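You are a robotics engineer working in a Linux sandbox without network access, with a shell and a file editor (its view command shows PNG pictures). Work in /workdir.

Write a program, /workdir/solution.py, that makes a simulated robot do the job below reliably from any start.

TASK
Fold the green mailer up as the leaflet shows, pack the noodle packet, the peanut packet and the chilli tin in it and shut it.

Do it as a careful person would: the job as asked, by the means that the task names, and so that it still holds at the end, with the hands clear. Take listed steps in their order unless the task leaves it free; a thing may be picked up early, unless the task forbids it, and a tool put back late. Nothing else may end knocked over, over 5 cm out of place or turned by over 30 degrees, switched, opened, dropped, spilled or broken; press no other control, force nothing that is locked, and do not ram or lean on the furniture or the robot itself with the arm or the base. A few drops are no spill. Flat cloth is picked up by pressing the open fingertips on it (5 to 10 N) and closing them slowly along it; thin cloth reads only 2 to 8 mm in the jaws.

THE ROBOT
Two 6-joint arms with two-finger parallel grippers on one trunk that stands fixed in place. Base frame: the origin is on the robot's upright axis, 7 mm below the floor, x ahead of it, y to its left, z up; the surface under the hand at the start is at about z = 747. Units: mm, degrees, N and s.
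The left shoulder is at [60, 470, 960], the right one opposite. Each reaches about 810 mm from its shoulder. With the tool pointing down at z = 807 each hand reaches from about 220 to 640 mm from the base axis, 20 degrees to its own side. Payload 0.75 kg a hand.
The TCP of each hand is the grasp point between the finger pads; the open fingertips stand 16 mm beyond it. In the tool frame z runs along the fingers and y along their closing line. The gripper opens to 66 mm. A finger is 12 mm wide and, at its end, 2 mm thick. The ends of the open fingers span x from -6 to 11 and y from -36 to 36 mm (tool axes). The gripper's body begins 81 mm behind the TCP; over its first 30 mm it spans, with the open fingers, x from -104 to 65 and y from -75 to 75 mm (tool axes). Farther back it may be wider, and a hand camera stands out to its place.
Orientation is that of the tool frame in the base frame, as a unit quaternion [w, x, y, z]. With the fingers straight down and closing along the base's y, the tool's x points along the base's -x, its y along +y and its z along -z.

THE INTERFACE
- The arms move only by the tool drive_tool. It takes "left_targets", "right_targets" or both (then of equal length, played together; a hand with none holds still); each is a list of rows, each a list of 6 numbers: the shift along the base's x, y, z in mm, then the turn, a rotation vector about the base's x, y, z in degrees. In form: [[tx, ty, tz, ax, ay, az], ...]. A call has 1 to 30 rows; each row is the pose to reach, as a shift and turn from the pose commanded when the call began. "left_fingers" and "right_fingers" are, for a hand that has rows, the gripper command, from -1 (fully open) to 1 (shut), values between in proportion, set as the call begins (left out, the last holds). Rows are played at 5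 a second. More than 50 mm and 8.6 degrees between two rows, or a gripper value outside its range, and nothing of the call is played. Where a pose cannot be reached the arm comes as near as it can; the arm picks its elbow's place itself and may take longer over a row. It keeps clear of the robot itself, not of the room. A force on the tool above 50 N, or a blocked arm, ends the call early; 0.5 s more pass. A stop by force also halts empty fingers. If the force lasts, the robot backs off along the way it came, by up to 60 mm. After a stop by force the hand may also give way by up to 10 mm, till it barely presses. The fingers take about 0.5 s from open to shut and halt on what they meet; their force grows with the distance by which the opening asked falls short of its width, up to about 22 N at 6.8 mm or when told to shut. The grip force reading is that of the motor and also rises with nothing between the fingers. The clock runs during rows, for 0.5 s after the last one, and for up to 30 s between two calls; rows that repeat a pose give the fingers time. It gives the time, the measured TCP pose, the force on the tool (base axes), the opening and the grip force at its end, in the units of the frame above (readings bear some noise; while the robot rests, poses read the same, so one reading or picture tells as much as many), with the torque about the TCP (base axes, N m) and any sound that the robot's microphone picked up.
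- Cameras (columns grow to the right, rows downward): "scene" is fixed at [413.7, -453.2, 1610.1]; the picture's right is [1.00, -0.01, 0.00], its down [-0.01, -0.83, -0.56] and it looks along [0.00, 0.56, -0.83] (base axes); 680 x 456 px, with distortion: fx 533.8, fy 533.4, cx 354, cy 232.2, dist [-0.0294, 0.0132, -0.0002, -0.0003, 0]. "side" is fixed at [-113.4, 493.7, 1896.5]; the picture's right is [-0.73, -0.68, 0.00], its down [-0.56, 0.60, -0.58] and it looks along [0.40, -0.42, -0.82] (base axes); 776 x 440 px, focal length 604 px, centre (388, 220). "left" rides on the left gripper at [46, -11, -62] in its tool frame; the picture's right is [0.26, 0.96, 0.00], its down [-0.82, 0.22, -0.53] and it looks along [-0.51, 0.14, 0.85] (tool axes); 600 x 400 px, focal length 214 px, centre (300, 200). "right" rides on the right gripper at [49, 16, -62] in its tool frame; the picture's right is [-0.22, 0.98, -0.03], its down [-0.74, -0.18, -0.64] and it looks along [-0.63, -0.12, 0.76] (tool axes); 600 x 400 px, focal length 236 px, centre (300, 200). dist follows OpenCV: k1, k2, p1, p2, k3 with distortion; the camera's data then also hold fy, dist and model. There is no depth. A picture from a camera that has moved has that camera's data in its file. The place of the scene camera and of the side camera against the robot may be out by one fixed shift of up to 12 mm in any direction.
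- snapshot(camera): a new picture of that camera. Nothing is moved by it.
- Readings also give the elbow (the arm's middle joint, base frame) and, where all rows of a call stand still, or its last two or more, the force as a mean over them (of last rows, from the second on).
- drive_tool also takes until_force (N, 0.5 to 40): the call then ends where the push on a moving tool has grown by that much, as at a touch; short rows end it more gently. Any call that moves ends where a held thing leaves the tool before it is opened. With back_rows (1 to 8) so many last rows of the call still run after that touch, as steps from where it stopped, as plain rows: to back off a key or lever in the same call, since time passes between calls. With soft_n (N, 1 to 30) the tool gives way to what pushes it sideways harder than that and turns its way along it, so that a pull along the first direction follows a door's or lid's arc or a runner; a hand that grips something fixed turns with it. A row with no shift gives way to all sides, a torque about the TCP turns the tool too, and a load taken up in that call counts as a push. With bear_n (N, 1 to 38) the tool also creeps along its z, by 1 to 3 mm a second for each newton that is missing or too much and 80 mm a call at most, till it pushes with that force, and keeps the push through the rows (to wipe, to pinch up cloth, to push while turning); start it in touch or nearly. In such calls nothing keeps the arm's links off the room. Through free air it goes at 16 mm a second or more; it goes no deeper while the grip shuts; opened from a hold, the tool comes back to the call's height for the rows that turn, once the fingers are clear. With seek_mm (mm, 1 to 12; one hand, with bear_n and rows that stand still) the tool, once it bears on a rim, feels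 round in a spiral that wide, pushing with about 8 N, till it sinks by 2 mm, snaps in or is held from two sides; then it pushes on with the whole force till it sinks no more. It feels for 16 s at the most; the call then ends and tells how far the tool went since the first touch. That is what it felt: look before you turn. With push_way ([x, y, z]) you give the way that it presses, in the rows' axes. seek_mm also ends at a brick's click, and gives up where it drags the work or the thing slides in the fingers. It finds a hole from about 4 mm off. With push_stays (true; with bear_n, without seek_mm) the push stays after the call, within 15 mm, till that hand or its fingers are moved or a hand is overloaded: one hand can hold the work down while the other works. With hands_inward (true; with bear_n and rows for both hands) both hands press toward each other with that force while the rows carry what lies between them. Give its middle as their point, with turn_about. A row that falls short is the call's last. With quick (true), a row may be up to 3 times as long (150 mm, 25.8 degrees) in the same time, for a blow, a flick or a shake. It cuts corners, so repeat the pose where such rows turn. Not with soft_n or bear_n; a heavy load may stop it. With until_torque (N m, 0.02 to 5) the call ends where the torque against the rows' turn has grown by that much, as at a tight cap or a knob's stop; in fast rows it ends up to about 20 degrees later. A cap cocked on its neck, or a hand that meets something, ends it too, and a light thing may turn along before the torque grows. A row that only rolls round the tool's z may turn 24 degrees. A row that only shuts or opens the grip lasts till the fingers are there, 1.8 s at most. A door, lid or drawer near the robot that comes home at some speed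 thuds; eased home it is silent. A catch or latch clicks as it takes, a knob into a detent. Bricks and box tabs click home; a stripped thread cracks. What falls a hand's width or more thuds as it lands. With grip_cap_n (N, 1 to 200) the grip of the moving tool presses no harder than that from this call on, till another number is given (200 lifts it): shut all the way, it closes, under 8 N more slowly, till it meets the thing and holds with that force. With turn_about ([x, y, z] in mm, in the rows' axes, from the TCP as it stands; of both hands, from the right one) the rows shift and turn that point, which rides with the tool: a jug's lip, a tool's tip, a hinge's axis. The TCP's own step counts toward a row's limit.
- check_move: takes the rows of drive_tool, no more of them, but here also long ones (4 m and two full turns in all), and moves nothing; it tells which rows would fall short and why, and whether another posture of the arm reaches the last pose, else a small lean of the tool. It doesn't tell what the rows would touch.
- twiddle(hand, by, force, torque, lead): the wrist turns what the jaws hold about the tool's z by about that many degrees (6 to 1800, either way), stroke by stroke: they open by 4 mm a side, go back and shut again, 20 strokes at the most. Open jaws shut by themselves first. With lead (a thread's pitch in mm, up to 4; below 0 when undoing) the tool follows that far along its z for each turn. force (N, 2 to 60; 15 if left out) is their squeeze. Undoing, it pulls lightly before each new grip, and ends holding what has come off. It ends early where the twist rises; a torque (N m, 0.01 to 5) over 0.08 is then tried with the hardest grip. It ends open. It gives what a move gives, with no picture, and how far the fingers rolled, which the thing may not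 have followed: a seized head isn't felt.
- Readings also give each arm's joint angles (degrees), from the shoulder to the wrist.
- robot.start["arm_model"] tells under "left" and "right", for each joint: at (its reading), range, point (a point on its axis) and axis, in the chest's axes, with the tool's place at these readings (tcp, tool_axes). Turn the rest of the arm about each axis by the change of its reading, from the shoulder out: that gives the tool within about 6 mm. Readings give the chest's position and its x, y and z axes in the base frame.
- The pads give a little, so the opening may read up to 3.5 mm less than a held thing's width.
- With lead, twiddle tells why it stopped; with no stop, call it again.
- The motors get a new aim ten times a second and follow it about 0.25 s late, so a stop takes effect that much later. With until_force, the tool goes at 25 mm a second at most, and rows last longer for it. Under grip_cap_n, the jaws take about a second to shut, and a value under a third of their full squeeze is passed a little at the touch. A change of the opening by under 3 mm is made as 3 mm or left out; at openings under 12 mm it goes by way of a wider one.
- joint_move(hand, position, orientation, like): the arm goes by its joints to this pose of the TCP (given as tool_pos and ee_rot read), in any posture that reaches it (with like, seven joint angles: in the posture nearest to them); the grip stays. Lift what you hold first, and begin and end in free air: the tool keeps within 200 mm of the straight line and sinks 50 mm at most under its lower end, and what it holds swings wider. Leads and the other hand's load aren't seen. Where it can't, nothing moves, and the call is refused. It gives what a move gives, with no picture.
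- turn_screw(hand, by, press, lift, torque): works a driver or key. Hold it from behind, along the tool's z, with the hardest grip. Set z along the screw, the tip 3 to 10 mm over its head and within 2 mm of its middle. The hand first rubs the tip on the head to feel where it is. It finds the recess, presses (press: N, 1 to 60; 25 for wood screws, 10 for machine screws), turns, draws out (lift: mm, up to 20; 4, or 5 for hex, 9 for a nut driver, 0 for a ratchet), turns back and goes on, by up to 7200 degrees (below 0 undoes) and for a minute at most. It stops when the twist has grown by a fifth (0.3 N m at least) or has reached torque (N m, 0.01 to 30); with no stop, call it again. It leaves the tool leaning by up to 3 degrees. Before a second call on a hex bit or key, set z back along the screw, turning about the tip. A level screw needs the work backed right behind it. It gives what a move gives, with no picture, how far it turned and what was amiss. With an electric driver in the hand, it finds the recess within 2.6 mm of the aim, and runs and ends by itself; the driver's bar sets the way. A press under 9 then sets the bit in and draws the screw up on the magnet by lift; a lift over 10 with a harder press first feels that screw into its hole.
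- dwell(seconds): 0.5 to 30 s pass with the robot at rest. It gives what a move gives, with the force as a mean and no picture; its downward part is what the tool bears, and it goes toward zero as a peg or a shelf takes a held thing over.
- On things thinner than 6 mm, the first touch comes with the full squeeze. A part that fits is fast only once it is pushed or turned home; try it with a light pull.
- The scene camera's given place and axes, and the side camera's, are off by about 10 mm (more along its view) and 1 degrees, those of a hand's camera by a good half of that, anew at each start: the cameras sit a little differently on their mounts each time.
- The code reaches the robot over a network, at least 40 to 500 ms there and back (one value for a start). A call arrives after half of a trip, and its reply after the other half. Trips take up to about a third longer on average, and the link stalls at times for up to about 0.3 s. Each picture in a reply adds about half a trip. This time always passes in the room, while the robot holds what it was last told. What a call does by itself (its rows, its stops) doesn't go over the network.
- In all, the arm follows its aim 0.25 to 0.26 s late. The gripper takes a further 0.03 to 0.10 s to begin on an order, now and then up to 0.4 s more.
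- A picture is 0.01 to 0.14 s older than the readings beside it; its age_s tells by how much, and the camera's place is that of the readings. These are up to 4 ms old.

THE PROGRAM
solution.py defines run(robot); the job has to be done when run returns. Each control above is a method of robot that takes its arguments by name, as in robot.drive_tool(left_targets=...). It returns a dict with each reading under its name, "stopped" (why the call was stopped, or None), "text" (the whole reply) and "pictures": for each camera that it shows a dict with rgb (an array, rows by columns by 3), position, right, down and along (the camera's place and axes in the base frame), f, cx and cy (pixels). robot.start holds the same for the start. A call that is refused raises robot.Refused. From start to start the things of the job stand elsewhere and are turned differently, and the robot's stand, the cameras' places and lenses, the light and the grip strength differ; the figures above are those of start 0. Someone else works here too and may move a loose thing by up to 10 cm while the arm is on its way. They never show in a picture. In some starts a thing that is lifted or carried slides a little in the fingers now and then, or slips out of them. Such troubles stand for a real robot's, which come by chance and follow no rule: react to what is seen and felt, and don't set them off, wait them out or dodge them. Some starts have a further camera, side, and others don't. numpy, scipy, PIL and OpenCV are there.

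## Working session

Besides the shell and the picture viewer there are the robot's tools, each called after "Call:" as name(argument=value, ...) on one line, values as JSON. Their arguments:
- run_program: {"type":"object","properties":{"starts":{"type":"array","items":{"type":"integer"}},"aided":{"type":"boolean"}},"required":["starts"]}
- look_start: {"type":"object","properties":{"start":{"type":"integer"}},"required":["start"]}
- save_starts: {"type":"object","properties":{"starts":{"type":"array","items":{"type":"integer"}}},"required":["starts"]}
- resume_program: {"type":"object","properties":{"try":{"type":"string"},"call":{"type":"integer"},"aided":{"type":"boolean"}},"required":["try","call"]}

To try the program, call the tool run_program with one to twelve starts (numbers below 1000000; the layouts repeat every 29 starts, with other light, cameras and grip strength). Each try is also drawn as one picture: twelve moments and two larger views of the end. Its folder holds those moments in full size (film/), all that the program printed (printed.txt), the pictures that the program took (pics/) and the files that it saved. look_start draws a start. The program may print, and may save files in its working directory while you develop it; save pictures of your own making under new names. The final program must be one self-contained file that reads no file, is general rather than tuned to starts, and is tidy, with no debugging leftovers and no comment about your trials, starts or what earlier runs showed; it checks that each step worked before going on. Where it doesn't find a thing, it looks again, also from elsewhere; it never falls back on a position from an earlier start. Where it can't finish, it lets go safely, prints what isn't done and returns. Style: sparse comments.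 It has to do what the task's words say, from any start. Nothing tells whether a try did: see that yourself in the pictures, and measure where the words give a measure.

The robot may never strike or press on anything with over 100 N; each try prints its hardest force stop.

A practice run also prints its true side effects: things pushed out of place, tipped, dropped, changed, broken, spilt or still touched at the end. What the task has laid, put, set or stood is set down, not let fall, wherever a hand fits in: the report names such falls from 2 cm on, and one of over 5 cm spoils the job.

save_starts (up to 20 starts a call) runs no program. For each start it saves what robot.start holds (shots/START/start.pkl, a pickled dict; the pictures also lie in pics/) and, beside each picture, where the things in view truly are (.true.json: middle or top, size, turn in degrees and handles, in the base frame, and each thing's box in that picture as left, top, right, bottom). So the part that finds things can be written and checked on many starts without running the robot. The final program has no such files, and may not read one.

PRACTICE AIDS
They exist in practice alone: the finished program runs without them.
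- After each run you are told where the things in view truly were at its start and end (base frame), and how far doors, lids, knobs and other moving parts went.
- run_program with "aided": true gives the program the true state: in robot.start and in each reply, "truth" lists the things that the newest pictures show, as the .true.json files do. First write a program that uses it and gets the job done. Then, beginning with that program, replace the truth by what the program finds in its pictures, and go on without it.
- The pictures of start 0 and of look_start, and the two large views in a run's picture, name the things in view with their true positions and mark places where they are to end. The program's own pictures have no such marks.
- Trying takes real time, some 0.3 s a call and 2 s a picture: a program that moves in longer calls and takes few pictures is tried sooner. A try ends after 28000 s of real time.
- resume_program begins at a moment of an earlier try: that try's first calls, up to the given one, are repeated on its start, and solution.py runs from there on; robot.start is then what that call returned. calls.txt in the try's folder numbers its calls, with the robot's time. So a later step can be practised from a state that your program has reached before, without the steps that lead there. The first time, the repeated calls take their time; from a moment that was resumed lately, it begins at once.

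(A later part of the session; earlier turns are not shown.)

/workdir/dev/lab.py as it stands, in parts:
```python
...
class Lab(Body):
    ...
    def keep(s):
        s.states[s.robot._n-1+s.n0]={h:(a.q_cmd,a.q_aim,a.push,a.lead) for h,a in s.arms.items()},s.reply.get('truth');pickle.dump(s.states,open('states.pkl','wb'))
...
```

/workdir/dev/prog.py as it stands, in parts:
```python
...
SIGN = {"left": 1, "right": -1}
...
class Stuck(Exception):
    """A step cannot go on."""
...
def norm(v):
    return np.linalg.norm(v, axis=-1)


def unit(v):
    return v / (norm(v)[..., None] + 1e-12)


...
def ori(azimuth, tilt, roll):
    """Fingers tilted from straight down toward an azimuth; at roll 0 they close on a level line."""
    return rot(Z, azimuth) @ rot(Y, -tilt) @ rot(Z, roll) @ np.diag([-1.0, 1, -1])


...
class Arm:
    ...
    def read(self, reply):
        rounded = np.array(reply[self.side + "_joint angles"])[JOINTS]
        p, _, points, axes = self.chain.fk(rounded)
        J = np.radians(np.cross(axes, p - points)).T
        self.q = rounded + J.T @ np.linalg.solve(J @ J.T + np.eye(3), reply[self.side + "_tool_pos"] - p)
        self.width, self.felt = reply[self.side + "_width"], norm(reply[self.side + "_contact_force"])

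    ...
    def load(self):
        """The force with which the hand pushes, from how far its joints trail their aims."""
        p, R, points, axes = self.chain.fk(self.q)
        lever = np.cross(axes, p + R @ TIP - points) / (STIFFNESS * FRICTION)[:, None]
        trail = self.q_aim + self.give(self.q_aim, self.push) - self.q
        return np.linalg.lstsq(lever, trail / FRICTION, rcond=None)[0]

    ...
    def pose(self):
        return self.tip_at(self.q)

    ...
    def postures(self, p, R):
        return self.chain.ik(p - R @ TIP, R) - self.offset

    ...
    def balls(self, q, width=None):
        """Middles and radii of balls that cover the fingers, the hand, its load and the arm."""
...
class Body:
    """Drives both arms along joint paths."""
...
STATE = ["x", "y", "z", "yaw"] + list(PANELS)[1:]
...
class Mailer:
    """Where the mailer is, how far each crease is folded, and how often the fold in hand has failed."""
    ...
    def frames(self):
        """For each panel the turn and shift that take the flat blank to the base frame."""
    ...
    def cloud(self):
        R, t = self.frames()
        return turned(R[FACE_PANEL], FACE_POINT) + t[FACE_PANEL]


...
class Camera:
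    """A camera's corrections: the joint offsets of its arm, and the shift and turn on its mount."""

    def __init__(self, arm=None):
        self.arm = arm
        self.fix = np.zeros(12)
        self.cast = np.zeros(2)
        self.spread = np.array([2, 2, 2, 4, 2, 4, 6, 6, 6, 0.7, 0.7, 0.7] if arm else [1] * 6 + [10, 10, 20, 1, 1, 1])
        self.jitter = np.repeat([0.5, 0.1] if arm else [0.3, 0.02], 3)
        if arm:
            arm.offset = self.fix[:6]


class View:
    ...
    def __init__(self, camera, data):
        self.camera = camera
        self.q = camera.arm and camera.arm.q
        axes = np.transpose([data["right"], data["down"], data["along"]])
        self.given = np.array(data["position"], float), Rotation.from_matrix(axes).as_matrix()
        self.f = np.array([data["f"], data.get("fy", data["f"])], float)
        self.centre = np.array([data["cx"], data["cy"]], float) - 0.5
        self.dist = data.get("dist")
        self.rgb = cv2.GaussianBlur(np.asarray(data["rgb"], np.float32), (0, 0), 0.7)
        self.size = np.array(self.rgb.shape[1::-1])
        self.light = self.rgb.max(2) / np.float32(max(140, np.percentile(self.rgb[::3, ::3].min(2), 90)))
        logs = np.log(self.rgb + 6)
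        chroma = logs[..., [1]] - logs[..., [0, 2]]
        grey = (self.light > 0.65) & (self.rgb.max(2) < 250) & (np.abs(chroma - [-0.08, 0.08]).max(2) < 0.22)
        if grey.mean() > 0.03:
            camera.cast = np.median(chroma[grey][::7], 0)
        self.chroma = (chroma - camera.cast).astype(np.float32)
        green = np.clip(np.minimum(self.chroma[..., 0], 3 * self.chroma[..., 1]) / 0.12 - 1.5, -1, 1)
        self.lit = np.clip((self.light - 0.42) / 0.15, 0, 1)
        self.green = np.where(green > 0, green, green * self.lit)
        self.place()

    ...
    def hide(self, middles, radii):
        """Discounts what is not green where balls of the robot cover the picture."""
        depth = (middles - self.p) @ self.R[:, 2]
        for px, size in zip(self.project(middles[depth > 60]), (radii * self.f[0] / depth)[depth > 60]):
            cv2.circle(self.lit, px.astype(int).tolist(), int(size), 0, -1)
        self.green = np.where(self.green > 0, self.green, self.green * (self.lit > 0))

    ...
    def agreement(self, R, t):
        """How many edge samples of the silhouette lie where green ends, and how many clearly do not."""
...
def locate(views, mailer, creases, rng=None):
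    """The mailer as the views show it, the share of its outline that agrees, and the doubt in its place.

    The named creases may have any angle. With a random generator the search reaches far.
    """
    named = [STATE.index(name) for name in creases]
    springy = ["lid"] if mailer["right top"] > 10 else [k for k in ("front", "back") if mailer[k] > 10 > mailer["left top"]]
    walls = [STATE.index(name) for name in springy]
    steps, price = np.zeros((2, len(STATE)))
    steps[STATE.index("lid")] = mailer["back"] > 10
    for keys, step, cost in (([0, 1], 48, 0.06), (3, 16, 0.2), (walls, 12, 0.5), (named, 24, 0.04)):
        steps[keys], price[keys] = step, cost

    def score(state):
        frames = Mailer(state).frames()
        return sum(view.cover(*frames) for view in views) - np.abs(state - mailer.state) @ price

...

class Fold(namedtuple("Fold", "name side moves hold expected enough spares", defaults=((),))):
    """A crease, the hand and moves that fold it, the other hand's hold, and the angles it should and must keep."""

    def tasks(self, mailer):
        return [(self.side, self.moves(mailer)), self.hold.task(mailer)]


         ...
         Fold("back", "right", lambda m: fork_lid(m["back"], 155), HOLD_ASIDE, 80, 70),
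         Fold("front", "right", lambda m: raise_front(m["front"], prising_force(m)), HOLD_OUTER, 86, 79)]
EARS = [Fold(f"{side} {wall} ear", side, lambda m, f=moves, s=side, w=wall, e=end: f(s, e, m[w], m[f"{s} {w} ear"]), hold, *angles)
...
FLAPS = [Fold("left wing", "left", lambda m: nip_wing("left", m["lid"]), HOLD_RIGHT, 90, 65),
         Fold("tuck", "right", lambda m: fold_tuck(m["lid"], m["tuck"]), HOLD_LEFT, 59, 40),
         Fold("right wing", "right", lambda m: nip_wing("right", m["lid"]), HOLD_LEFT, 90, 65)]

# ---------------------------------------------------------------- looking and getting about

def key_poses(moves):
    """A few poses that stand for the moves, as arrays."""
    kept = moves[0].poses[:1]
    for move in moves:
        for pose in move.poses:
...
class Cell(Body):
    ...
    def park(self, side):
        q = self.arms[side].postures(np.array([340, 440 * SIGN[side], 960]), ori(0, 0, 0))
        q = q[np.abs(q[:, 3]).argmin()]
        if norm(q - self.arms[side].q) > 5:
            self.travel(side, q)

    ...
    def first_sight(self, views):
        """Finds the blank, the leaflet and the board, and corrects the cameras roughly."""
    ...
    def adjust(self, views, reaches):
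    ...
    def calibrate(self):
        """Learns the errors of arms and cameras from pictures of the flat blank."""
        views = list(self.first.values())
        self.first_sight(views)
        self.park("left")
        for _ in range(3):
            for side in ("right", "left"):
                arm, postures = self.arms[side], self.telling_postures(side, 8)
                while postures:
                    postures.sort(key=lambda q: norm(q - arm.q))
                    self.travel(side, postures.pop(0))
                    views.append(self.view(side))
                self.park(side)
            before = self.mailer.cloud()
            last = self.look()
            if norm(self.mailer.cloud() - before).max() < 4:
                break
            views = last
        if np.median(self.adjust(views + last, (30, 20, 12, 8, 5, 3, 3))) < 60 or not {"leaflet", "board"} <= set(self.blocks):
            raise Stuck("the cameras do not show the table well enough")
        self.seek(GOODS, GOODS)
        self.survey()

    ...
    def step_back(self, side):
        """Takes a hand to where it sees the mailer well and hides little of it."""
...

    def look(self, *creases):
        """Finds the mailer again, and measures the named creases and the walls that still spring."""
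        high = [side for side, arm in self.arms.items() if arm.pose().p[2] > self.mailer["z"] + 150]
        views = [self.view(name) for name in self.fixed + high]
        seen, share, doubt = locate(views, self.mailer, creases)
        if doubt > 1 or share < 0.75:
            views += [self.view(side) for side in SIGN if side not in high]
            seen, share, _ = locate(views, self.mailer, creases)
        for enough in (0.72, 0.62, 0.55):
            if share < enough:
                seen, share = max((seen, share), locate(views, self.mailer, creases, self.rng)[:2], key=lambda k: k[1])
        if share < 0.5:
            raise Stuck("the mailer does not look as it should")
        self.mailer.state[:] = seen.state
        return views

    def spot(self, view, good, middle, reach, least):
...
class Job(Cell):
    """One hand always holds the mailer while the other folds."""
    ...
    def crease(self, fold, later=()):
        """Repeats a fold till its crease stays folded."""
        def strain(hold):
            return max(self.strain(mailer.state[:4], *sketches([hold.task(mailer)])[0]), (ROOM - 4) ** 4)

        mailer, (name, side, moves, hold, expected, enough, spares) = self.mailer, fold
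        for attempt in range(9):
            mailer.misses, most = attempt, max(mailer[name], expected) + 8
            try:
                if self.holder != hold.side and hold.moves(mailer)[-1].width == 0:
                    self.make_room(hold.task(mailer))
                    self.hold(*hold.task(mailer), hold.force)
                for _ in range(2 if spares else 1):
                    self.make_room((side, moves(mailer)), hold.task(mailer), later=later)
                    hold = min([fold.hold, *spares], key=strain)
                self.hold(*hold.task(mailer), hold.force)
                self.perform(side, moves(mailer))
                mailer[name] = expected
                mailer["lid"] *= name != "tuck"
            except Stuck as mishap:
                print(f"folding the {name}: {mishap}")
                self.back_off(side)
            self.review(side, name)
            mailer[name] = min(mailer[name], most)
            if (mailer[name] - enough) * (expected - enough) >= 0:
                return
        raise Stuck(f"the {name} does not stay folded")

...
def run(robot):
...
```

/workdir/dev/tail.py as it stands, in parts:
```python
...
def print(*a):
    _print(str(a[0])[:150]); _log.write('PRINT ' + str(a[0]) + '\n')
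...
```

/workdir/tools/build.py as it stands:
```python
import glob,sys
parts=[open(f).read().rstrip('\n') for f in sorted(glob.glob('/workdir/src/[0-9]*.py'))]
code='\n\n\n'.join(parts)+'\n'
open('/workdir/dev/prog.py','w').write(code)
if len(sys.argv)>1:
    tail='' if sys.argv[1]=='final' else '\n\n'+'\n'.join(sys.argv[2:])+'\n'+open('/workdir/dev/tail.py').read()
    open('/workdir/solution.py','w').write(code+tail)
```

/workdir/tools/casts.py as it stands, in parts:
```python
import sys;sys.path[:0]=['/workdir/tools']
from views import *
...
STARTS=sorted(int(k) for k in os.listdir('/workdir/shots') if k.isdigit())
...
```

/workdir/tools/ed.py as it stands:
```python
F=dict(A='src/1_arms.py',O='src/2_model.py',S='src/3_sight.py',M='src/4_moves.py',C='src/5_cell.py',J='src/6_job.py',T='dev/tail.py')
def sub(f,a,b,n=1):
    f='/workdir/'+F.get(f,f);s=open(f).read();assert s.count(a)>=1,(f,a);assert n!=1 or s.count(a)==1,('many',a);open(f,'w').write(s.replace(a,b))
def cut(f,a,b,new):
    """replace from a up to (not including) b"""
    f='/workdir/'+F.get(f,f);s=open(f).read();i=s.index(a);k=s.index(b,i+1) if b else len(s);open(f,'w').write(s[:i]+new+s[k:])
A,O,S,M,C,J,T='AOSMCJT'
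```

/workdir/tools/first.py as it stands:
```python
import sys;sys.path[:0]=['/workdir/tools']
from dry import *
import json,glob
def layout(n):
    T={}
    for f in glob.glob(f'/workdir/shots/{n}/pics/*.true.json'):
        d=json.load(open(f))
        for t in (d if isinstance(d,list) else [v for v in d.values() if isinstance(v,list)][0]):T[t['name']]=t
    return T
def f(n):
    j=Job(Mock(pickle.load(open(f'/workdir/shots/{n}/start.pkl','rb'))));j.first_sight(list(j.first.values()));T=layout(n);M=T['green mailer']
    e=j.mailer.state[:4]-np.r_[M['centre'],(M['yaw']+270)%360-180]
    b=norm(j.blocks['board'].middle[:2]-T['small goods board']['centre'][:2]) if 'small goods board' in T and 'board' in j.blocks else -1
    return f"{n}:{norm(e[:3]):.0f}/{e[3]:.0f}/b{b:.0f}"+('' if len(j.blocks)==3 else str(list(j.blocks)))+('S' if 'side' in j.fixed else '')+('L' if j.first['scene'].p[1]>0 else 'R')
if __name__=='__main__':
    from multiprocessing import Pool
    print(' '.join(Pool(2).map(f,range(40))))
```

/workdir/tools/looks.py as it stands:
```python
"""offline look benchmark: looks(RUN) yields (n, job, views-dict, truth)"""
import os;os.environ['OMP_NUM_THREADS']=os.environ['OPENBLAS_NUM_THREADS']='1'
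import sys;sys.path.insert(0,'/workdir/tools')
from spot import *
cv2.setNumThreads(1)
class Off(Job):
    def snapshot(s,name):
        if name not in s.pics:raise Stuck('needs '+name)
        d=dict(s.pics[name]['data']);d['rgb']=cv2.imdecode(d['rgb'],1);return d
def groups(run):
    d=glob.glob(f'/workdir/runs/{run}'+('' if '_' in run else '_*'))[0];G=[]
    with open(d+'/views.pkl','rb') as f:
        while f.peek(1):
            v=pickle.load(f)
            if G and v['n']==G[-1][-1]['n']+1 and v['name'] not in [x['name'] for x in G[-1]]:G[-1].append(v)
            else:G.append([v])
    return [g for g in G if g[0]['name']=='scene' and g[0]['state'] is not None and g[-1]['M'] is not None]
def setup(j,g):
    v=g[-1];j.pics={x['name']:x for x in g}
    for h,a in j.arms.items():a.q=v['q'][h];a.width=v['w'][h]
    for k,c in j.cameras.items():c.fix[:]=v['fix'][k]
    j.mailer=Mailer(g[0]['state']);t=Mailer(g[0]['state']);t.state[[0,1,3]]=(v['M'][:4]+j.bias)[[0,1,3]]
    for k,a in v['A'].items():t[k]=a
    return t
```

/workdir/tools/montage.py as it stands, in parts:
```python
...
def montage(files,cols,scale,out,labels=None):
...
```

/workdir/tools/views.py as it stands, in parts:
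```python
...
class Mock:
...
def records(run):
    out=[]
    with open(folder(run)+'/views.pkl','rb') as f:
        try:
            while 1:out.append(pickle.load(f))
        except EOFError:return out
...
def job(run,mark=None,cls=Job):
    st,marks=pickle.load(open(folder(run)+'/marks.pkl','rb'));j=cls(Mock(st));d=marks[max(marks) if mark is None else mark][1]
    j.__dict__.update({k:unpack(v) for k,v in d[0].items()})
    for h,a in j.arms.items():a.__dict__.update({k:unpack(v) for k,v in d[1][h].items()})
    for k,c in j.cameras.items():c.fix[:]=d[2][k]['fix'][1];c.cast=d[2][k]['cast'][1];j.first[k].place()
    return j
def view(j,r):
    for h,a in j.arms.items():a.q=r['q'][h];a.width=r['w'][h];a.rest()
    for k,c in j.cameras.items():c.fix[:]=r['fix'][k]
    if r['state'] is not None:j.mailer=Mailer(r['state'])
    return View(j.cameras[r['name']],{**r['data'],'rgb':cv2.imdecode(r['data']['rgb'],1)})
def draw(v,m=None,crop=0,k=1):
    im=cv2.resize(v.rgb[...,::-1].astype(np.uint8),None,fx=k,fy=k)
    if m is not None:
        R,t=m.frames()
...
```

View /workdir/view/a.png

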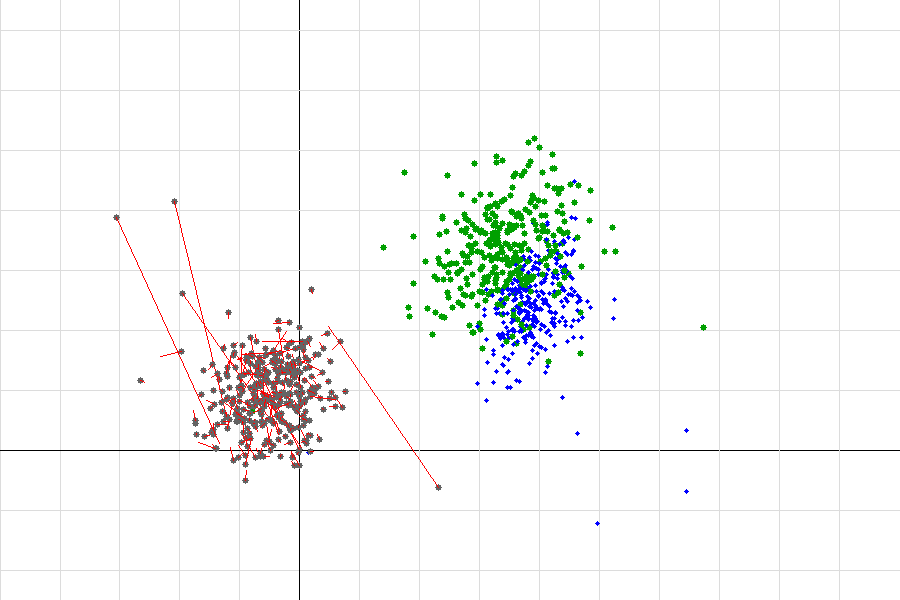

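```bash
cd /workdir && cat > /tmp/e.py <<'E'
import sys;sys.path[:0]=['/workdir/tools']
from ed import *
sub(S,"""        self.cast = np.zeros(2)
""","""        self.white = self.cast = None
""")
sub(S,"""        self.light = self.rgb.max(2) / np.float32(max(140, np.percentile(self.rgb[::3, ::3].min(2), 90)))
        logs = np.log(self.rgb + 6)
        chroma = logs[..., [1]] - logs[..., [0, 2]]
        grey = (self.light > 0.65) & (self.rgb.max(2) < 250) & (np.abs(chroma - [-0.08, 0.08]).max(2) < 0.22)
""","""        pale, logs = np.percentile(self.rgb[::3, ::3].min(2), 90), np.log(self.rgb + 6)
        self.light = self.rgb.max(2) / np.float32(max(140, pale))
        chroma = logs[..., [1]] - logs[..., [0, 2]]
        if camera.white is None:
            camera.white = camera.cast = np.median(chroma[self.rgb.min(2) >= 0.85 * pale], 0)
        grey = (self.light > 0.65) & (self.rgb.max(2) < 250) & (np.abs(chroma - camera.white).max(2) < 0.18)
""")
sub(S,'''"""A camera's corrections: the joint offsets of its arm, and the shift and turn on its mount."""''','''"""A camera's corrections: the joint offsets of its arm, the shift and turn on its mount, and its colour cast."""''')
E
python3 /tmp/e.py; python3 tools/build.py; python3 tools/casts.py
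cat > /tmp/a.py <<'E'
import sys;sys.path[:0]=['/workdir/tools']
from views import *
from first import layout
from casts import STARTS
o=[]
for n in STARTS:
    st=pickle.load(open(f'/workdir/shots/{n}/start.pkl','rb'));M=np.array(layout(n)['green mailer']['centre']);b=Body(Mock(st));c=np.array(st['pictures']['scene']['position']);g=[]
    for side,arm in b.arms.items():
        q = arm.postures(np.array([340, 440 * SIGN[side], 960]), ori(0, 0, 0));q = q[np.abs(q[:, 3]).argmin()]
        m,r=arm.balls(q);g.append((norm(np.cross(m-M,unit(c-M)))-r).min())
    if min(g)<60:print(n,n%29,c.round(),M.round(),np.round(g),'side' in st['pictures'], b.arms['left'].chain.shoulder)
E
python3 /tmp/a.py
```

```text
1 left [33. 33.] [-8. 19.] [-6. 10.] 99.0 99.0 [225. 185. 156.] [ 84. 120.  84.]
2 left [-8.  6.] [-9.  7.] [-8.  6.] 17.0 100.0 [213. 189. 176.] [189. 173. 164.]
7 side [32. 35.] [-0.  0.] [-7. 11.] 99.0 100.0 [255. 254. 254.] [114. 161. 111.]
14 side [27. 33.] [-10.  10.] [-7. 13.] 59.0 100.0 [175. 159. 143.] [69. 93. 65.]
17 left [45. 29.] [-20.  26.] [-5.  5.] 99.0 100.0 [190. 156. 109.] [ 85. 136. 100.]
20 left [35. 19.] [-11.  16.] [1. 0.] 96.0 100.0 [165. 149. 122.] [ 69. 101.  82.]
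25 scene [30. 28.] [-1. 13.] [-2. 13.] 56.0 100.0 [216. 210. 185.] [ 85. 118.  86.]
31 left [29. 29.] [-21.  41.] [-12.   6.] 96.0 100.0 [146. 120.  83.] [66. 91. 66.]
39 side [42. 32.] [3. 9.] [3. 9.] 59.0 100.0 [191. 198. 181.] [ 81. 127.  88.]
510 left [37. 20.] [-7. 11.] [-4.  2.] 99.0 100.0 [228. 217. 177.] [ 88. 130. 105.]
511 scene [41. 34.] [ 2. 10.] [ 1. 12.] 71.0 69.0 [171. 174. 156.] [ 80. 127.  87.]
512 left [34. 32.] [-31.  39.] [-13.   1.] 99.0 100.0 [220. 167. 111.] [ 91. 131.  93.]
512 side [27. 30.] [-3. 10.] [-2. 13.] 52.0 100.0 [187. 177. 159.] [ 82. 112.  79.]
515 side [28. 39.] [-4. 20.] [-3. 15.] 53.0 100.0 [187. 176. 143.] [100. 130.  90.]
533 scene [30. 17.] [-9. -1.] [-10.   1.] 57.0 100.0 [190. 173. 176.] [ 83. 114.  95.]
317
1 1 [ 268. -576. 1537.] [ 324. -142.  749.] [579.   5.] True [ 60. 470. 960.]
6 6 [ 501. -632. 1458.] [ 363. -134.  742.] [565.  20.] True [ 60. 470. 960.]
8 8 [  47. -597. 1536.] [ 435. -279.  747.] [712. -34.] True [ 60. 470. 960.]
9 9 [ 231. -653. 1515.] [ 350. -169.  741.] [602. -31.] True [ 60. 470. 960.]
10 10 [ 170. -570. 1530.] [ 339. -109.  738.] [554.  14.] True [ 60. 470. 960.]
11 11 [ 243. -675. 1488.] [ 362. -112.  746.] [541. -40.] True [ 60. 470. 960.]
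12 12 [ 150.  720. 1340.] [ 331. -129.  747.] [  6. 332.] True [ 60. 470. 960.]
13 13 [ 100. -720. 1437.] [ 422. -213.  745.] [640. -10.] True [ 60. 470. 960.]
15 15 [  48.  704. 1375.] [ 388. -140.  740.] [ -9. 341.] True [ 60. 470. 960.]
16 16 [ 224.  554. 1373.] [ 333. -230.  742.] [ 18. 279.] True [ 60. 470. 960.]
17 17 [ 312.  668. 1360.] [ 359. -150.  739.] [-21. 330.] True [ 60. 470. 960.]
18 18 [ 526. -676. 1424.] [ 239. -179.  737.] [620. -22.] True [ 60. 470. 960.]
21 21 [  60. -716. 1397.] [ 397. -257.  732.] [684.  33.] True [ 60. 470. 960.]
22 22 [ 150.  626. 1313.] [ 317. -180.  732.] [-16. 316.] True [ 60. 470. 960.]
23 23 [ 207. -703. 1438.] [ 381. -203.  736.] [628. -14.] True [ 60. 470. 960.]
27 27 [ 137.  619. 1340.] [ 338. -187.  735.] [-25. 310.] True [ 60. 470. 960.]
28 28 [ 292. -589. 1611.] [ 452. -203.  747.] [646.  11.] True [ 60. 470. 960.]
30 1 [ 157. -618. 1466.] [ 324. -142.  749.] [571. -36.] True [ 60. 470. 960.]
35 6 [ 201. -629. 1429.] [ 363. -133.  742.] [564. -33.] True [ 60. 470. 960.]
36 7 [ 206.  610. 1404.] [ 318. -106.  739.] [ -8. 365.] True [ 60. 470. 960.]
38 9 [ 258. -627. 1545.] [ 350. -169.  741.] [606. -30.] True [ 60. 470. 960.]
39 10 [ 277. -531. 1591.] [ 339. -109.  738.] [557.  53.] True [ 60. 470. 960.]
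108 21 [ 234.  603. 1323.] [ 397. -257.  732.] [-31. 276.] True [ 60. 470. 960.]
500 7 [ 210.  885. 1629.] [ 318. -106.  739.] [-22. 364.] True [ 60. 470. 960.]
502 9 [ 183. -584. 1562.] [ 350. -169.  741.] [609.  -6.] True [ 60. 470. 960.]
503 10 [  98.  901. 1612.] [ 339. -109.  738.] [-43. 361.] True [ 60. 470. 960.]
504 11 [-293. -632. 1814.] [ 362. -112.  746.] [557.  53.] True [ 60. 470. 960.]
505 12 [ 197.  678. 1424.] [ 331. -129.  747.] [-23. 340.] True [ 60. 470. 960.]
507 14 [ 149.  646. 1301.] [ 352. -160.  734.] [ -2. 326.] True [ 60. 470. 960.]
508 15 [ 287.  663. 1527.] [ 388. -140.  740.] [ 43. 345.] True [ 60. 470. 960.]
509 16 [ 232. -650. 1508.] [ 333. -230.  742.] [660. -13.] True [ 60. 470. 960.]
510 17 [ 152. -684. 1456.] [ 359. -150.  739.] [578.  -6.] True [ 60. 470. 960.]
511 18 [ 374.  572. 1402.] [ 239. -179.  737.] [ 39. 332.] True [ 60. 470. 960.]
514 21 [ 140. -721. 1444.] [ 397. -257.  732.] [685.   6.] True [ 60. 470. 960.]
516 23 [  63.  829. 1515.] [ 381. -203.  736.] [-26. 303.] True [ 60. 470. 960.]
517 24 [ 229.  656. 1390.] [ 328. -171.  743.] [-29. 314.] True [ 60. 470. 960.]
519 26 [ 171. -645. 1404.] [ 329. -135.  743.] [559.  -6.] True [ 60. 470. 960.]
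521 28 [ 348.  621. 1385.] [ 452. -203.  747.] [ 26. 312.] True [ 60. 470. 960.]
526 4 [ 324.  540. 1364.] [ 248. -260.  744.] [ 33. 274.] True [ 60. 470. 960.]
527 5 [ 471. -680. 1532.] [ 383. -274.  749.] [699. -15.] True [ 60. 470. 960.]
529 7 [ 259.  678. 1314.] [ 318. -106.  739.] [ -4. 355.] True [ 60. 470. 960.]
534 12 [ 227. -630. 1505.] [ 331. -129.  747.] [561. -25.] True [ 60. 470. 960.]
536 14 [ 312. -581. 1497.] [ 352. -160.  734.] [602.  -6.] True [ 60. 470. 960.]
538 16 [ 534. -752. 1384.] [ 333. -230.  742.] [632.  29.] True [ 60. 470. 960.]
```

```bash
cd /workdir && cat > /tmp/e.py <<'E'
import sys;sys.path[:0]=['/workdir/tools']
from ed import *
sub(C,"""        self.first_sight(views)
        self.park("left")
        for _ in range(3):
            for side in ("right", "left"):
""","""        for attempt in range(3):
            if attempt:
                self.step_back("right")
                views = [self.view(name) for name in self.cameras]
            self.first_sight(views)
            self.park("left")
            for side in ("right", "left"):
""")
sub(C,"""            before = self.mailer.cloud()
            last = self.look()
            if norm(self.mailer.cloud() - before).max() < 4:
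                break
            views = last
        if np.median(self.adjust(views + last, (30""","""            same, changed = np.sum([self.view(name).agreement(*self.mailer.frames()) for name in self.fixed], 0)
            if changed < 0.15 * same + 10:
                break
        if np.median(self.adjust(views, (30""")
sub(C,"""    def look(self, *creases):""","""    def look(self, *creases, again=True):""")
sub(C,"""        if share < 0.5:
            raise Stuck("the mailer does not look as it should")
        self.mailer.state[:] = seen.state
        return views
""","""        parked = [side for side, arm in self.arms.items() if norm(arm.pose().p - PARKED[side]) < 40]
        if share < 0.6 and parked and again:
            for side in parked:
                self.step_back(side)
            return self.look(*creases, again=False)
        if share < 0.5:
            raise Stuck("the mailer does not look as it should")
        self.mailer.state[:] = seen.state
""")
sub(C,"postures(np.array([340, 440 * SIGN[side], 960]), ori","postures(PARKED[side], ori")
sub(C,"""getting about

def key_poses""","""getting about

PARKED = {side: np.array([340, 440 * s, 960]) for side, s in SIGN.items()}


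def key_poses""")
E
python3 /tmp/e.py; python3 tools/build.py; grep -n "= self.look\|return self.look" src/*.py; grep -l "no side" runs/164*/log.txt | tr '\n' ' '
cat > /tmp/a.py <<'E'
import sys;sys.path[:0]=['/workdir/tools']
from views import *
def f(d):
    st,_=pickle.load(open(d+'/marks.pkl','rb'));j=Job(Mock(st));j.first_sight(list(j.first.values()));m=Mailer(j.mailer.state);fix={k:c.fix.copy() for k,c in j.cameras.items()};o=[]
    with open(d+'/views.pkl','rb') as f:
        while len(o)<len(j.fixed):
            r=pickle.load(f)
            if r['name'] in j.fixed:
                v=view(j,{**r,'fix':fix})
                for a in j.arms.values():v.hide(*a.balls(a.q))
                o.append('%d/%d'%v.agreement(*m.frames())+'>%d/%d'%v.agreement(*Mailer(m.state[:4]+[4,4,0,0]).frames()))
    return d[-8:]+' '+' '.join(o)
from multiprocessing import Pool
print(' | '.join(Pool(2).map(f,sorted(glob.glob('/workdir/runs/16[04]_*')))))
E
python3 /tmp/a.py
```

```text
src/5_cell.py:244:            return self.look(*creases, again=False)
runs/164_start100/log.txt runs/164_start108/log.txt runs/164_start109/log.txt runs/164_start115/log.txt runs/164_start89/log.txt runs/164_start90/log.txt runs/164_start96/log.txt 0_start2 284/3>182/66 229/0>85/36 | _start25 254/0>129/10 266/0>113/86 | _start37 301/0>204/33 | _start42 314/0>212/64 | _start45 300/0>157/89 136/0>92/3 | _start52 63/0>38/3 280/0>188/29 | _start57 218/1>164/13 318/0>228/42 | _start58 216/0>83/37 | _start59 234/0>74/34 317/0>173/90 | _start61 186/0>135/30 113/0>74/2 | _start65 277/0>194/13 | _start68 228/0>149/16 133/3>136/6 | start100 187/0>122/6 | start105 205/0>173/4 181/0>90/10 | start108 0/0>0/0 | start109 260/0>170/66 | start110 0/0>0/4 318/0>229/11 | start115 303/0>222/24 | _start89 256/0>179/10 | _start90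 249/0>156/59 | _start91 225/1>116/40 213/23>147/32 | _start92 0/0>0/2 81/0>50/5 | _start95 169/0>81/4 280/3>244/8 | _start96 256/0>146/51
```

```bash
cd /workdir && grep -n "look\|CREASE\|PRINT\|PLACE" runs/164_start92/log.txt | sed -n '/CREASE front/,$p' | cut -c1-150 | head -40
```

```text
99:#142 221s CREASE front
100:#142 221s PLACE (384,-227,749,14)
107:#156 239s look (349,-225,749,11) d(0,0,0,-0) err(0,0,0,1)
108:#156 239s PLACE (384,-227,749,11)
110:#162 246s look (382,-228,749,12) d(-2,-2,0,0) err(1,0,0,0)
117:#173 258s look (382,-228,749,12) d(0,0,0,-0) err(1,0,0,0)
128:#189 298s look (383,-229,749,12) d(1,-1,0,0) err(0,-1,0,1) front:68/86
134:#198 316s look (384,-230,749,12) d(1,0,0,0) err(1,-1,0,1) front:75/90
140:#207 334s look (384,-230,749,12) d(0,0,0,0) err(1,-1,0,1) front:74/91
146:#216 352s look (385,-230,749,12) d(1,0,0,0) err(0,-1,0,1) front:70/92
152:#225 369s look (385,-230,749,12) d(0,0,0,0) err(0,-1,0,0) front:70/92
158:#234 387s look (385,-230,749,13) d(0,0,0,0) err(0,-1,0,0) front:75/93
164:#243 404s look (385,-230,749,13) d(0,0,0,0) err(0,-1,0,0) front:75/93
170:#252 422s look (385,-230,749,12) d(0,0,0,-0) err(0,-1,0,0) front:76/93
176:#261 439s look (385,-230,749,13) d(1,0,0,0) err(1,-1,0,0) front:74/93
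177:PRINT STUCK step 2: the front does not stay folded
182:PRINT marks 0:0 1:50 2:142 sim 449 real 702
```

```bash
cd /workdir && sed -i 's/changed < 0.15 \* same + 10/changed < 0.06 * same + 10/' src/5_cell.py && python3 tools/build.py && cat > /tmp/a.py <<'E'
import sys;sys.path[:0]=['/workdir/tools']
from views import *
j=job('164_start92');rs=[r for r in records('164_start92') if 184<r['n']<=189 or 257<r['n']<=261];ims=[]
for r in rs:
    v=view(j,r);m=Mailer(j.mailer.state);m['front']=r['A']['front']
    print(r['n'],r['name'],v.p.round(),j.mailer.state[:8],r['A']['back'],r['A']['lid'],r['A']['left front ear'],r['A']['right front ear'])
    ims.append(cv2.resize(draw(v,m,200,2) if r['name'] not in SIGN else draw(v,m),(400,400)))
montage(ims,3,1,'/workdir/view/a.png',['']*len(ims))
E
python3 /tmp/a.py; cat tools/wallbench.py
```

```text
187 scene [ 172.  575. 1322.] [ 382.2 -228.3  748.8   11.6   86.    77.9    0.6    0. ] 77.4 1.1 -19.7 0.0
188 side [ -38. 1181. 1663.] [ 382.2 -228.3  748.8   11.6   86.    77.9    0.6    0. ] 77.4 1.1 -19.7 0.0
189 right [ 212. -370. 1088.] [ 382.2 -228.3  748.8   11.6   86.    77.9    0.6    0. ] 77.4 1.1 -19.7 0.0
259 scene [ 172.  575. 1322.] [ 384.7 -229.8  748.8   12.5   86.    76.     3.1    0. ] 77.4 1.0 -30.3 -29.9
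260 side [ -38. 1181. 1663.] [ 384.7 -229.8  748.8   12.5   86.    76.     3.1    0. ] 77.4 1.0 -30.3 -29.9
261 right [ 257. -375. 1075.] [ 384.7 -229.8  748.8   12.5   86.    76.     3.1    0. ] 77.4 1.0 -30.3 -29.9
import sys,re;sys.path.insert(0,'/workdir/tools')
from looks import *
def one(run):
    d='/workdir/runs/'+run;L=open(d+'/log.txt').read();a,b=[int(re.search(r'#(\d+) \d+s STEP %d'%k,L)[1]) for k in (2,4)]
    j=load(run,9999,Off);out=[]
    for g in [g for g in groups(run) if a<=g[-1]['n']<=b+20][::3]:
        for noside in (0,1):
            t=setup(j,g);m=j.mailer
            for k in STATE[4:]:
                if abs(m[k]-t[k])>25:m[k]=t[k]
            views=[j.view(k) for k in j.pics if not(noside and k=='side')]
            s=locate(views,m,())[0];s=locate(views,s,())[0];out.append([noside]+[s[k]-t[k] for k in ('front','back','lid')])
    o=np.array(out);return run+' lid %.0f '%t['lid']+' | '.join(' '.join(f'{x.mean():.1f}±{x.std():.1f}' for x in o[o[:,0]==k,1:].T) for k in (0,1))
if __name__=='__main__':
    from multiprocessing import Pool
    for r in Pool(2).imap(one,sys.argv[1:]):print(r)
```

View /workdir/view/a.png

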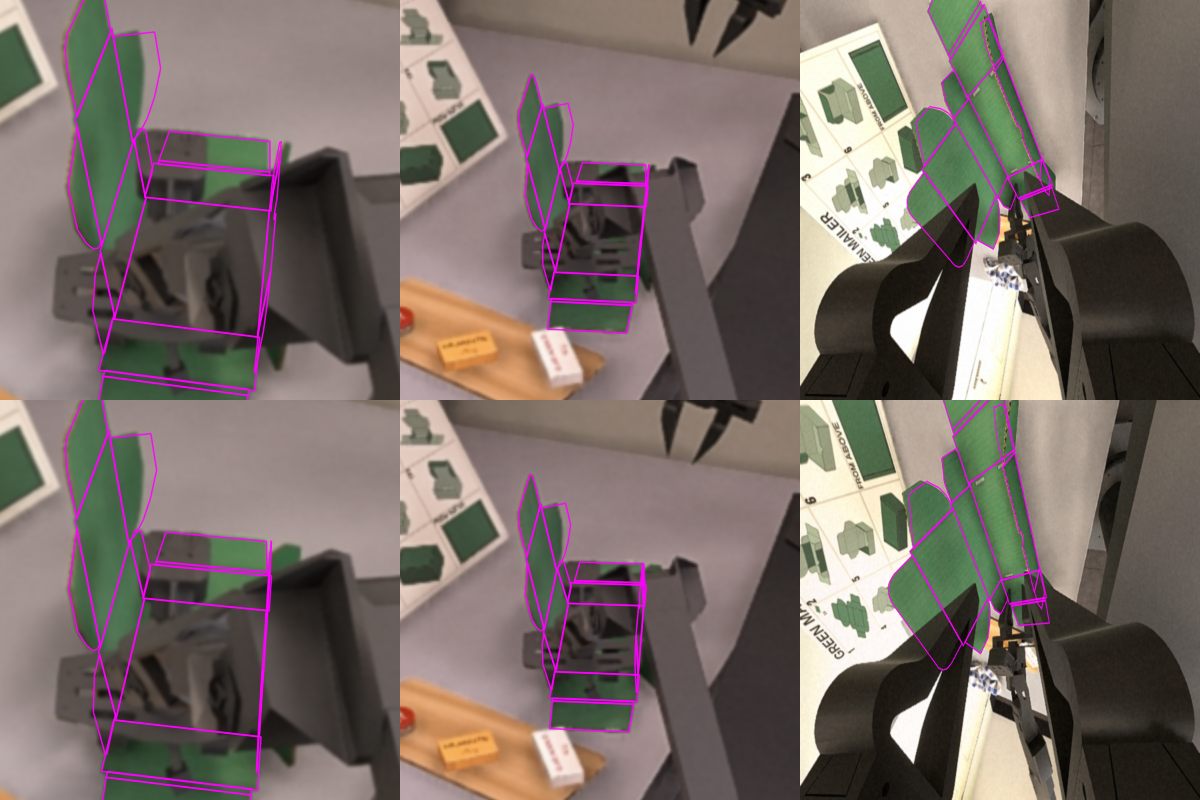

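```bash
cd /workdir && cat tools/looks.py | head -40; cat > tools/frontbench.py <<'E'
import sys,re;sys.path.insert(0,'/workdir/tools')
from looks import *
def one(run):
    d='/workdir/runs/'+run;L=open(d+'/log.txt').read();ns=[int(k) for k in re.findall(r'#(\d+) \d+s look .* front:\S+/\S+\n(?:#\d+ \d+s STEP 3|PRINT STUCK step 2)',L)]
    if not ns:return run
    j=load(run,9999,Off);o=''
    for c in j.cameras.values(): c.white=c.cast
    for g in [g for g in groups(run) if g[-1]['n'] in ns or (run=='164_start92' and g[-1]['n']==189)]:
        t=setup(j,g);m=j.mailer;o+=' true %.0f (%.0f %.0f):'%(t['front'],t['left front ear'],t['right front ear'])
        for noside in (0,1):
            views=[j.view(k) for k in j.pics if not(noside and k=='side')]
            for names in (('front',),('front','left front ear','right front ear')):
                s=locate(views,m,names)[0];o+=' %.0f'%(s['front']-t['front'])
            o+=' (%.0f %.0f) |'%(s['left front ear'],s['right front ear'])
    return run[4:]+o
if __name__=='__main__':
    from multiprocessing import Pool
    for r in Pool(2).imap(one,sys.argv[1:]):print(r)
E
python3 tools/frontbench.py $(ls runs | grep '^16[04]_')
```

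```text
"""offline look benchmark: looks(RUN) yields (n, job, views-dict, truth)"""
import os;os.environ['OMP_NUM_THREADS']=os.environ['OPENBLAS_NUM_THREADS']='1'
import sys;sys.path.insert(0,'/workdir/tools')
from spot import *
cv2.setNumThreads(1)
class Off(Job):
    def snapshot(s,name):
        if name not in s.pics:raise Stuck('needs '+name)
        d=dict(s.pics[name]['data']);d['rgb']=cv2.imdecode(d['rgb'],1);return d
def groups(run):
    d=glob.glob(f'/workdir/runs/{run}'+('' if '_' in run else '_*'))[0];G=[]
    with open(d+'/views.pkl','rb') as f:
        while f.peek(1):
            v=pickle.load(f)
            if G and v['n']==G[-1][-1]['n']+1 and v['name'] not in [x['name'] for x in G[-1]]:G[-1].append(v)
            else:G.append([v])
    return [g for g in G if g[0]['name']=='scene' and g[0]['state'] is not None and g[-1]['M'] is not None]
def setup(j,g):
    v=g[-1];j.pics={x['name']:x for x in g}
    for h,a in j.arms.items():a.q=v['q'][h];a.width=v['w'][h]
    for k,c in j.cameras.items():c.fix[:]=v['fix'][k]
    j.mailer=Mailer(g[0]['state']);t=Mailer(g[0]['state']);t.state[[0,1,3]]=(v['M'][:4]+j.bias)[[0,1,3]]
    for k,a in v['A'].items():t[k]=a
    return t
start2 true 93 (-39 -39): 1 1 (-39 -39) | 1 1 (-34 -39) |
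160_start25
start37 true 94 (-38 -38): 3 2 (-40 -38) | 3 2 (-40 -38) |
160_start42
start45 true 90 (-28 -27): 1 1 (-2 -27) | 1 1 (-25 -27) |
start52 true 87 (-14 -12): -12 -2 (-12 -10) | -6 -2 (-12 -10) |
start57 true 88 (-22 -18): 1 1 (-18 -17) | 11 2 (-15 -18) |
start58 true 86 (-17 -9): 3 3 (-16 -9) | 3 3 (-16 -9) |
start59 true 92 (-37 -37): 1 2 (-37 -37) | -1 3 (-38 -36) |
160_start61
start65 true 93 (-38 -38): -2 -3 (-35 -36) | -2 -3 (-35 -36) |
start68 true 90 (-30 0): -2 -1 (-28 -29) | 1 3 (-31 -30) |
start100 true 88 (-22 -22): -8 -1 (-21 -22) | -8 -1 (-21 -22) |
start105 true 89 (-26 -26): 3 3 (-26 -27) | 3 3 (-27 -28) |
164_start108
start109 true 88 (-20 -15): 9 29 (-30 -22) | 9 29 (-30 -22) |
start110 true 89 (-26 -26): 1 1 (-26 -26) | -17 -2 (-25 -24) |
start115 true 90 (-26 -26): -1 4 (-29 -26) | -1 4 (-29 -26) |
start89 true 90 (-28 -28): 4 4 (-32 -6) | 4 4 (-32 -6) |
start90 true 90 (-18 -15): -9 -3 (-15 -13) | -9 -3 (-15 -13) |
164_start91
start92 true 86 (-20 0): -18 -1 (-18 -11) | -8 -1 (-18 -11) | true 93 (-30 -30): -20 -2 (-26 -29) | -19 -1 (-27 -29) |
164_start95
start96 true 89 (-13 -13): -9 -2 (-11 -11) | -9 -2 (-11 -11) |
```

```bash
cd /workdir && cat > /tmp/e.py <<'E'
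import sys;sys.path[:0]=['/workdir/tools']
from ed import *
sub(S,"""    walls = [STATE.index(name) for name in springy]
""","""    springy += [k for k in ("left front ear", "right front ear") if mailer["front"] > 60 and mailer[k] < 10]
    walls = [STATE.index(name) for name in springy]
""")
E
python3 /tmp/e.py; python3 tools/build.py; sed -i "s/for names in (('front',),('front','left front ear','right front ear')):/for names in (('front',),):/" tools/frontbench.py;  python3 tools/frontbench.py $(ls runs | grep '^16[04]_') | grep true
```

```text
start2 true 93 (-39 -39): 1 (-2 -1) | 1 (-0 -6) |
start37 true 94 (-38 -38): 3 (-2 -2) | 3 (-2 -2) |
start45 true 90 (-28 -27): 1 (-2 -5) | 1 (-2 -6) |
start52 true 87 (-14 -12): -3 (-12 -10) | -3 (-12 -9) |
start57 true 88 (-22 -18): 1 (-0 -3) | 10 (-0 3) |
start58 true 86 (-17 -9): 3 (10 -9) | 3 (10 -9) |
start59 true 92 (-37 -37): 1 (0 -2) | -2 (5 -1) |
start65 true 93 (-38 -38): -4 (2 -0) | -4 (2 -0) |
start68 true 90 (-30 0): -1 (2 -1) | -2 (3 -4) |
start100 true 88 (-22 -22): -4 (-19 -2) | -4 (-19 -2) |
start105 true 89 (-26 -26): 3 (-1 -28) | 3 (-0 -28) |
start109 true 88 (-20 -15): -0 (-12 -14) | -0 (-12 -14) |
start110 true 89 (-26 -26): 2 (-1 3) | -17 (4 2) |
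start115 true 90 (-26 -26): -2 (-13 3) | -2 (-13 3) |
start89 true 90 (-28 -28): 18 (-5 -6) | 18 (-5 -6) |
start90 true 90 (-18 -15): -6 (-14 -12) | -6 (-14 -12) |
start92 true 86 (-20 0): -18 (-12 -1) | -2 (-18 -11) | true 93 (-30 -30): -19 (-2 -1) | -19 (-1 -1) |
start96 true 89 (-13 -13): -8 (-5 -9) | -8 (-5 -9) |
```

```bash
cd /workdir && cat > /tmp/e.py <<'E'
import sys;sys.path[:0]=['/workdir/tools']
from ed import *
sub(M,'''"name side moves hold expected enough spares", defaults=((),))):
    """A crease, the hand and moves that fold it, the other hand's hold, and the angles it should and must keep."""
''','''"name side moves hold expected enough spares effects", defaults=((), ()))):
    """A crease, the hand and moves that fold it, the other hand's hold, and the angles it should and must keep.

    It may have spare holds, and leave other creases at known angles.
    """
''')
sub(M,"""HOLD_OUTER, 86, 79)]""","""HOLD_OUTER, 88, 79,
              effects=[("left front ear", -24), ("right front ear", -24)])]""")
sub(M,"""HOLD_LEFT, 59, 40),""","""HOLD_LEFT, 59, 40, effects=[("lid", 0)]),""")
sub(J,"""(name, side, moves, hold, expected, enough, spares) = self.mailer, fold""","""(name, side, moves, hold, expected, enough, spares, effects) = self.mailer, fold""")
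sub(J,"""                mailer[name] = expected
                mailer["lid"] *= name != "tuck"
""","""                for key, angle in [(name, expected), *effects]:
                    mailer[key] = angle
""")
sub(J,"""            if (mailer[name] - enough) * (expected - enough) >= 0:
""","""            if (mailer[name] - enough) * np.sign(expected - enough) >= -0.04 * min(attempt, 4) * enough:
""")
E
python3 /tmp/e.py; python3 tools/build.py; sed -i "s/t=setup(j,g);m=j.mailer;/t=setup(j,g);m=j.mailer;m['front']=88;m['left front ear']=m['right front ear']=-24;/" tools/frontbench.py;  python3 tools/frontbench.py $(ls runs | grep '^16[04]_') | grep true; grep -n "look\|CREASE\|PRINT\|PLACE\|STEP\|small" runs/164_start95/log.txt | sed -n '/STEP 5/,$p' | cut -c1-170 | head -50
```

```text
start2 true 93 (-39 -39): 1 (-38 -38) | 1 (-32 -38) |
start37 true 94 (-38 -38): 2 (-38 -38) | 2 (-38 -38) |
start45 true 90 (-28 -27): 1 (-24 -27) | 0 (-24 -27) |
start52 true 87 (-14 -12): 29 (-23 -18) | 27 (-22 -18) |
start57 true 88 (-22 -18): 1 (-24 -17) | 22 (-24 -23) |
start58 true 86 (-17 -9): 3 (-16 -9) | 3 (-16 -9) |
start59 true 92 (-37 -37): 2 (-37 -37) | 3 (-37 -36) |
start65 true 93 (-38 -38): -4 (-35 -34) | -4 (-35 -34) |
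start68 true 90 (-30 0): -1 (-28 -29) | -1 (-28 -29) |
start100 true 88 (-22 -22): -1 (-21 -22) | -1 (-21 -22) |
start105 true 89 (-26 -26): 1 (-25 -27) | 0 (-26 -27) |
start109 true 88 (-20 -15): 30 (-30 -22) | 30 (-30 -22) |
start110 true 89 (-26 -26): 0 (-26 -26) | -2 (-25 -25) |
start115 true 90 (-26 -26): 4 (-29 -26) | 4 (-29 -26) |
start89 true 90 (-28 -28): -0 (-29 -27) | -0 (-29 -27) |
start90 true 90 (-18 -15): -1 (-16 -14) | -1 (-16 -14) |
start92 true 86 (-20 0): 28 (-29 -18) | 36 (-35 -21) | true 93 (-30 -30): -2 (-26 -29) | -2 (-27 -29) |
start96 true 89 (-13 -13): 27 (-20 -17) | 27 (-20 -17) |
473:#662 983s STEP 5 locking the right side
474:#662 983s CREASE right wing
475:#662 983s PLACE (540,-11,745,-25)
477:#666 988s look (541,-10,745,-24) d(1,1,0,1) err(0,0,0,1)
481:#671 993s look (543,-11,745,-24) d(2,-1,0,-0) err(0,0,0,1)
486:#677 1000s look (543,-11,745,-24) d(1,0,0,0) err(0,1,0,1)
493:#690 1021s look (545,-11,745,-24) d(1,0,0,0) err(1,1,0,1) Rwing:-3/-4
494:#690 1021s PLACE (535,-20,745,-19)
501:#698 1040s look (547,-10,745,-24) d(2,1,0,-0) err(2,2,-2,1) Router:22/16
520:#717 1071s look (547,-11,745,-24) d(1,-1,0,0) err(1,0,0,1)
530:#728 1087s look (547,-12,745,-24) d(0,-1,0,-0) err(0,-1,0,0)
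531:#728 1087s STEP 6 packing the goods
532:#728 1087s PLACE (541,38,745,-1)
534:#732 1093s look (547,33,745,-2) d(6,-5,0,-1) err(0,-1,0,0)
539:#739 1107s   go1 l(-228,96,166) e(0,0,-1) L(1,-1,0) w66 small =399,250,750,21,0
543:#744 1107s look (548,34,745,-2) d(1,1,0,0) err(1,0,0,0)
548:#749 1123s   l(-180,277,9) e(1,1,4) L(4,-2,-12) w60 noodle=455,152,764,-160,0 peanut=431,252,763,-12,0 chilli=369,316,763,-157,0 small =401,249,750,20,0
550:PRINT packing the chilli tin: the fingers lost their hold
557:#757 1130s look (548,32,745,-2) d(0,-2,0,0) err(0,-1,0,1)
562:#762 1139s   l(-177,282,9) e(1,1,4) L(4,-2,-14) w50 M=541,28,747,-1,0 noodle=459,149,764,-161,0 peanut=436,250,763,-13,0 small =408,247,750,19,0
565:#768 1145s look (551,29,745,-1) d(3,-3,0,1) err(1,0,0,0)
574:#780 1157s look (550,29,745,-1) d(0,0,0,0) err(1,0,0,1)
579:#785 1168s   l(-106,224,12) e(2,1,5) L(2,-2,-2) w44 M=542,25,747,0,0 noodle=458,146,764,-162,0 peanut=437,254,763,-14,0 small =407,243,750,19,0
583:#791 1177s look (551,26,745,-0) d(1,-3,0,1) err(1,0,0,0)
591:#802 1187s look (552,26,745,0) d(1,0,0,0) err(2,0,0,0)
599:#813 1204s look (552,26,745,-0) d(-1,0,0,-0) err(1,0,0,0)
604:#817 1211s STEP 7 folding the lid's flaps
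605:#817 1211s CREASE left wing
608:#824 1217s look (552,26,745,-0) d(0,0,0,-0) err(1,-1,0,0)
613:#831 1224s look (552,27,745,-1) d(0,1,0,-0) err(1,1,0,-0)
614:#831 1224s PLACE (545,39,745,13)
617:#837 1231s look (549,35,745,12) d(4,-4,0,-1) err(0,0,0,-0)
625:#847 1250s look (549,35,745,13) d(0,0,0,1) err(1,0,0,0) Lwing:95/95
626:#847 1250s CREASE tuck
634:#856 1264s look (549,34,745,13) d(0,-1,0,0) err(0,0,0,1)
635:#856 1264s PLACE (544,15,745,-16)
638:#861 1271s look (545,17,745,-15) d(1,2,0,1) err(0,-1,0,0)
645:#873 1296s look (546,17,745,-15) d(1,1,0,-0) err(1,0,0,-0) tuck:55/58
646:#873 1296s CREASE right wing
654:#885 1320s look (546,18,745,-16) d(0,1,0,-0) err(1,0,0,-0) Rwing:97/95
655:#885 1320s STEP 8 shutting the lid
656:#885 1320s PLACE (460,-138,745,-9)
659:#891 1329s look (461,-138,745,-9) d(2,-1,0,-0) err(0,-1,0,0)
663:#898 1337s look (462,-138,745,-9) d(0,0,0,-0) err(0,-1,0,0)
666:#903 1341s look (462,-138,745,-9) d(0,0,0,0) err(0,-1,0,0)
679:#919 1367s look (462,-139,745,-9) d(0,0,0,0) err(0,0,0,0) lid:92/91 tuck:85/88
682:#923 1374s   go2 l(-211,552,215) e(0,0,1) L(1,0,-1) w0 small =407,246,750,20,0
684:PRINT marks 0:0 1:51 2:202 3:338 4:566 5:662 6:728 7:817 8:885 9:919 sim 1376 real 2321
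```

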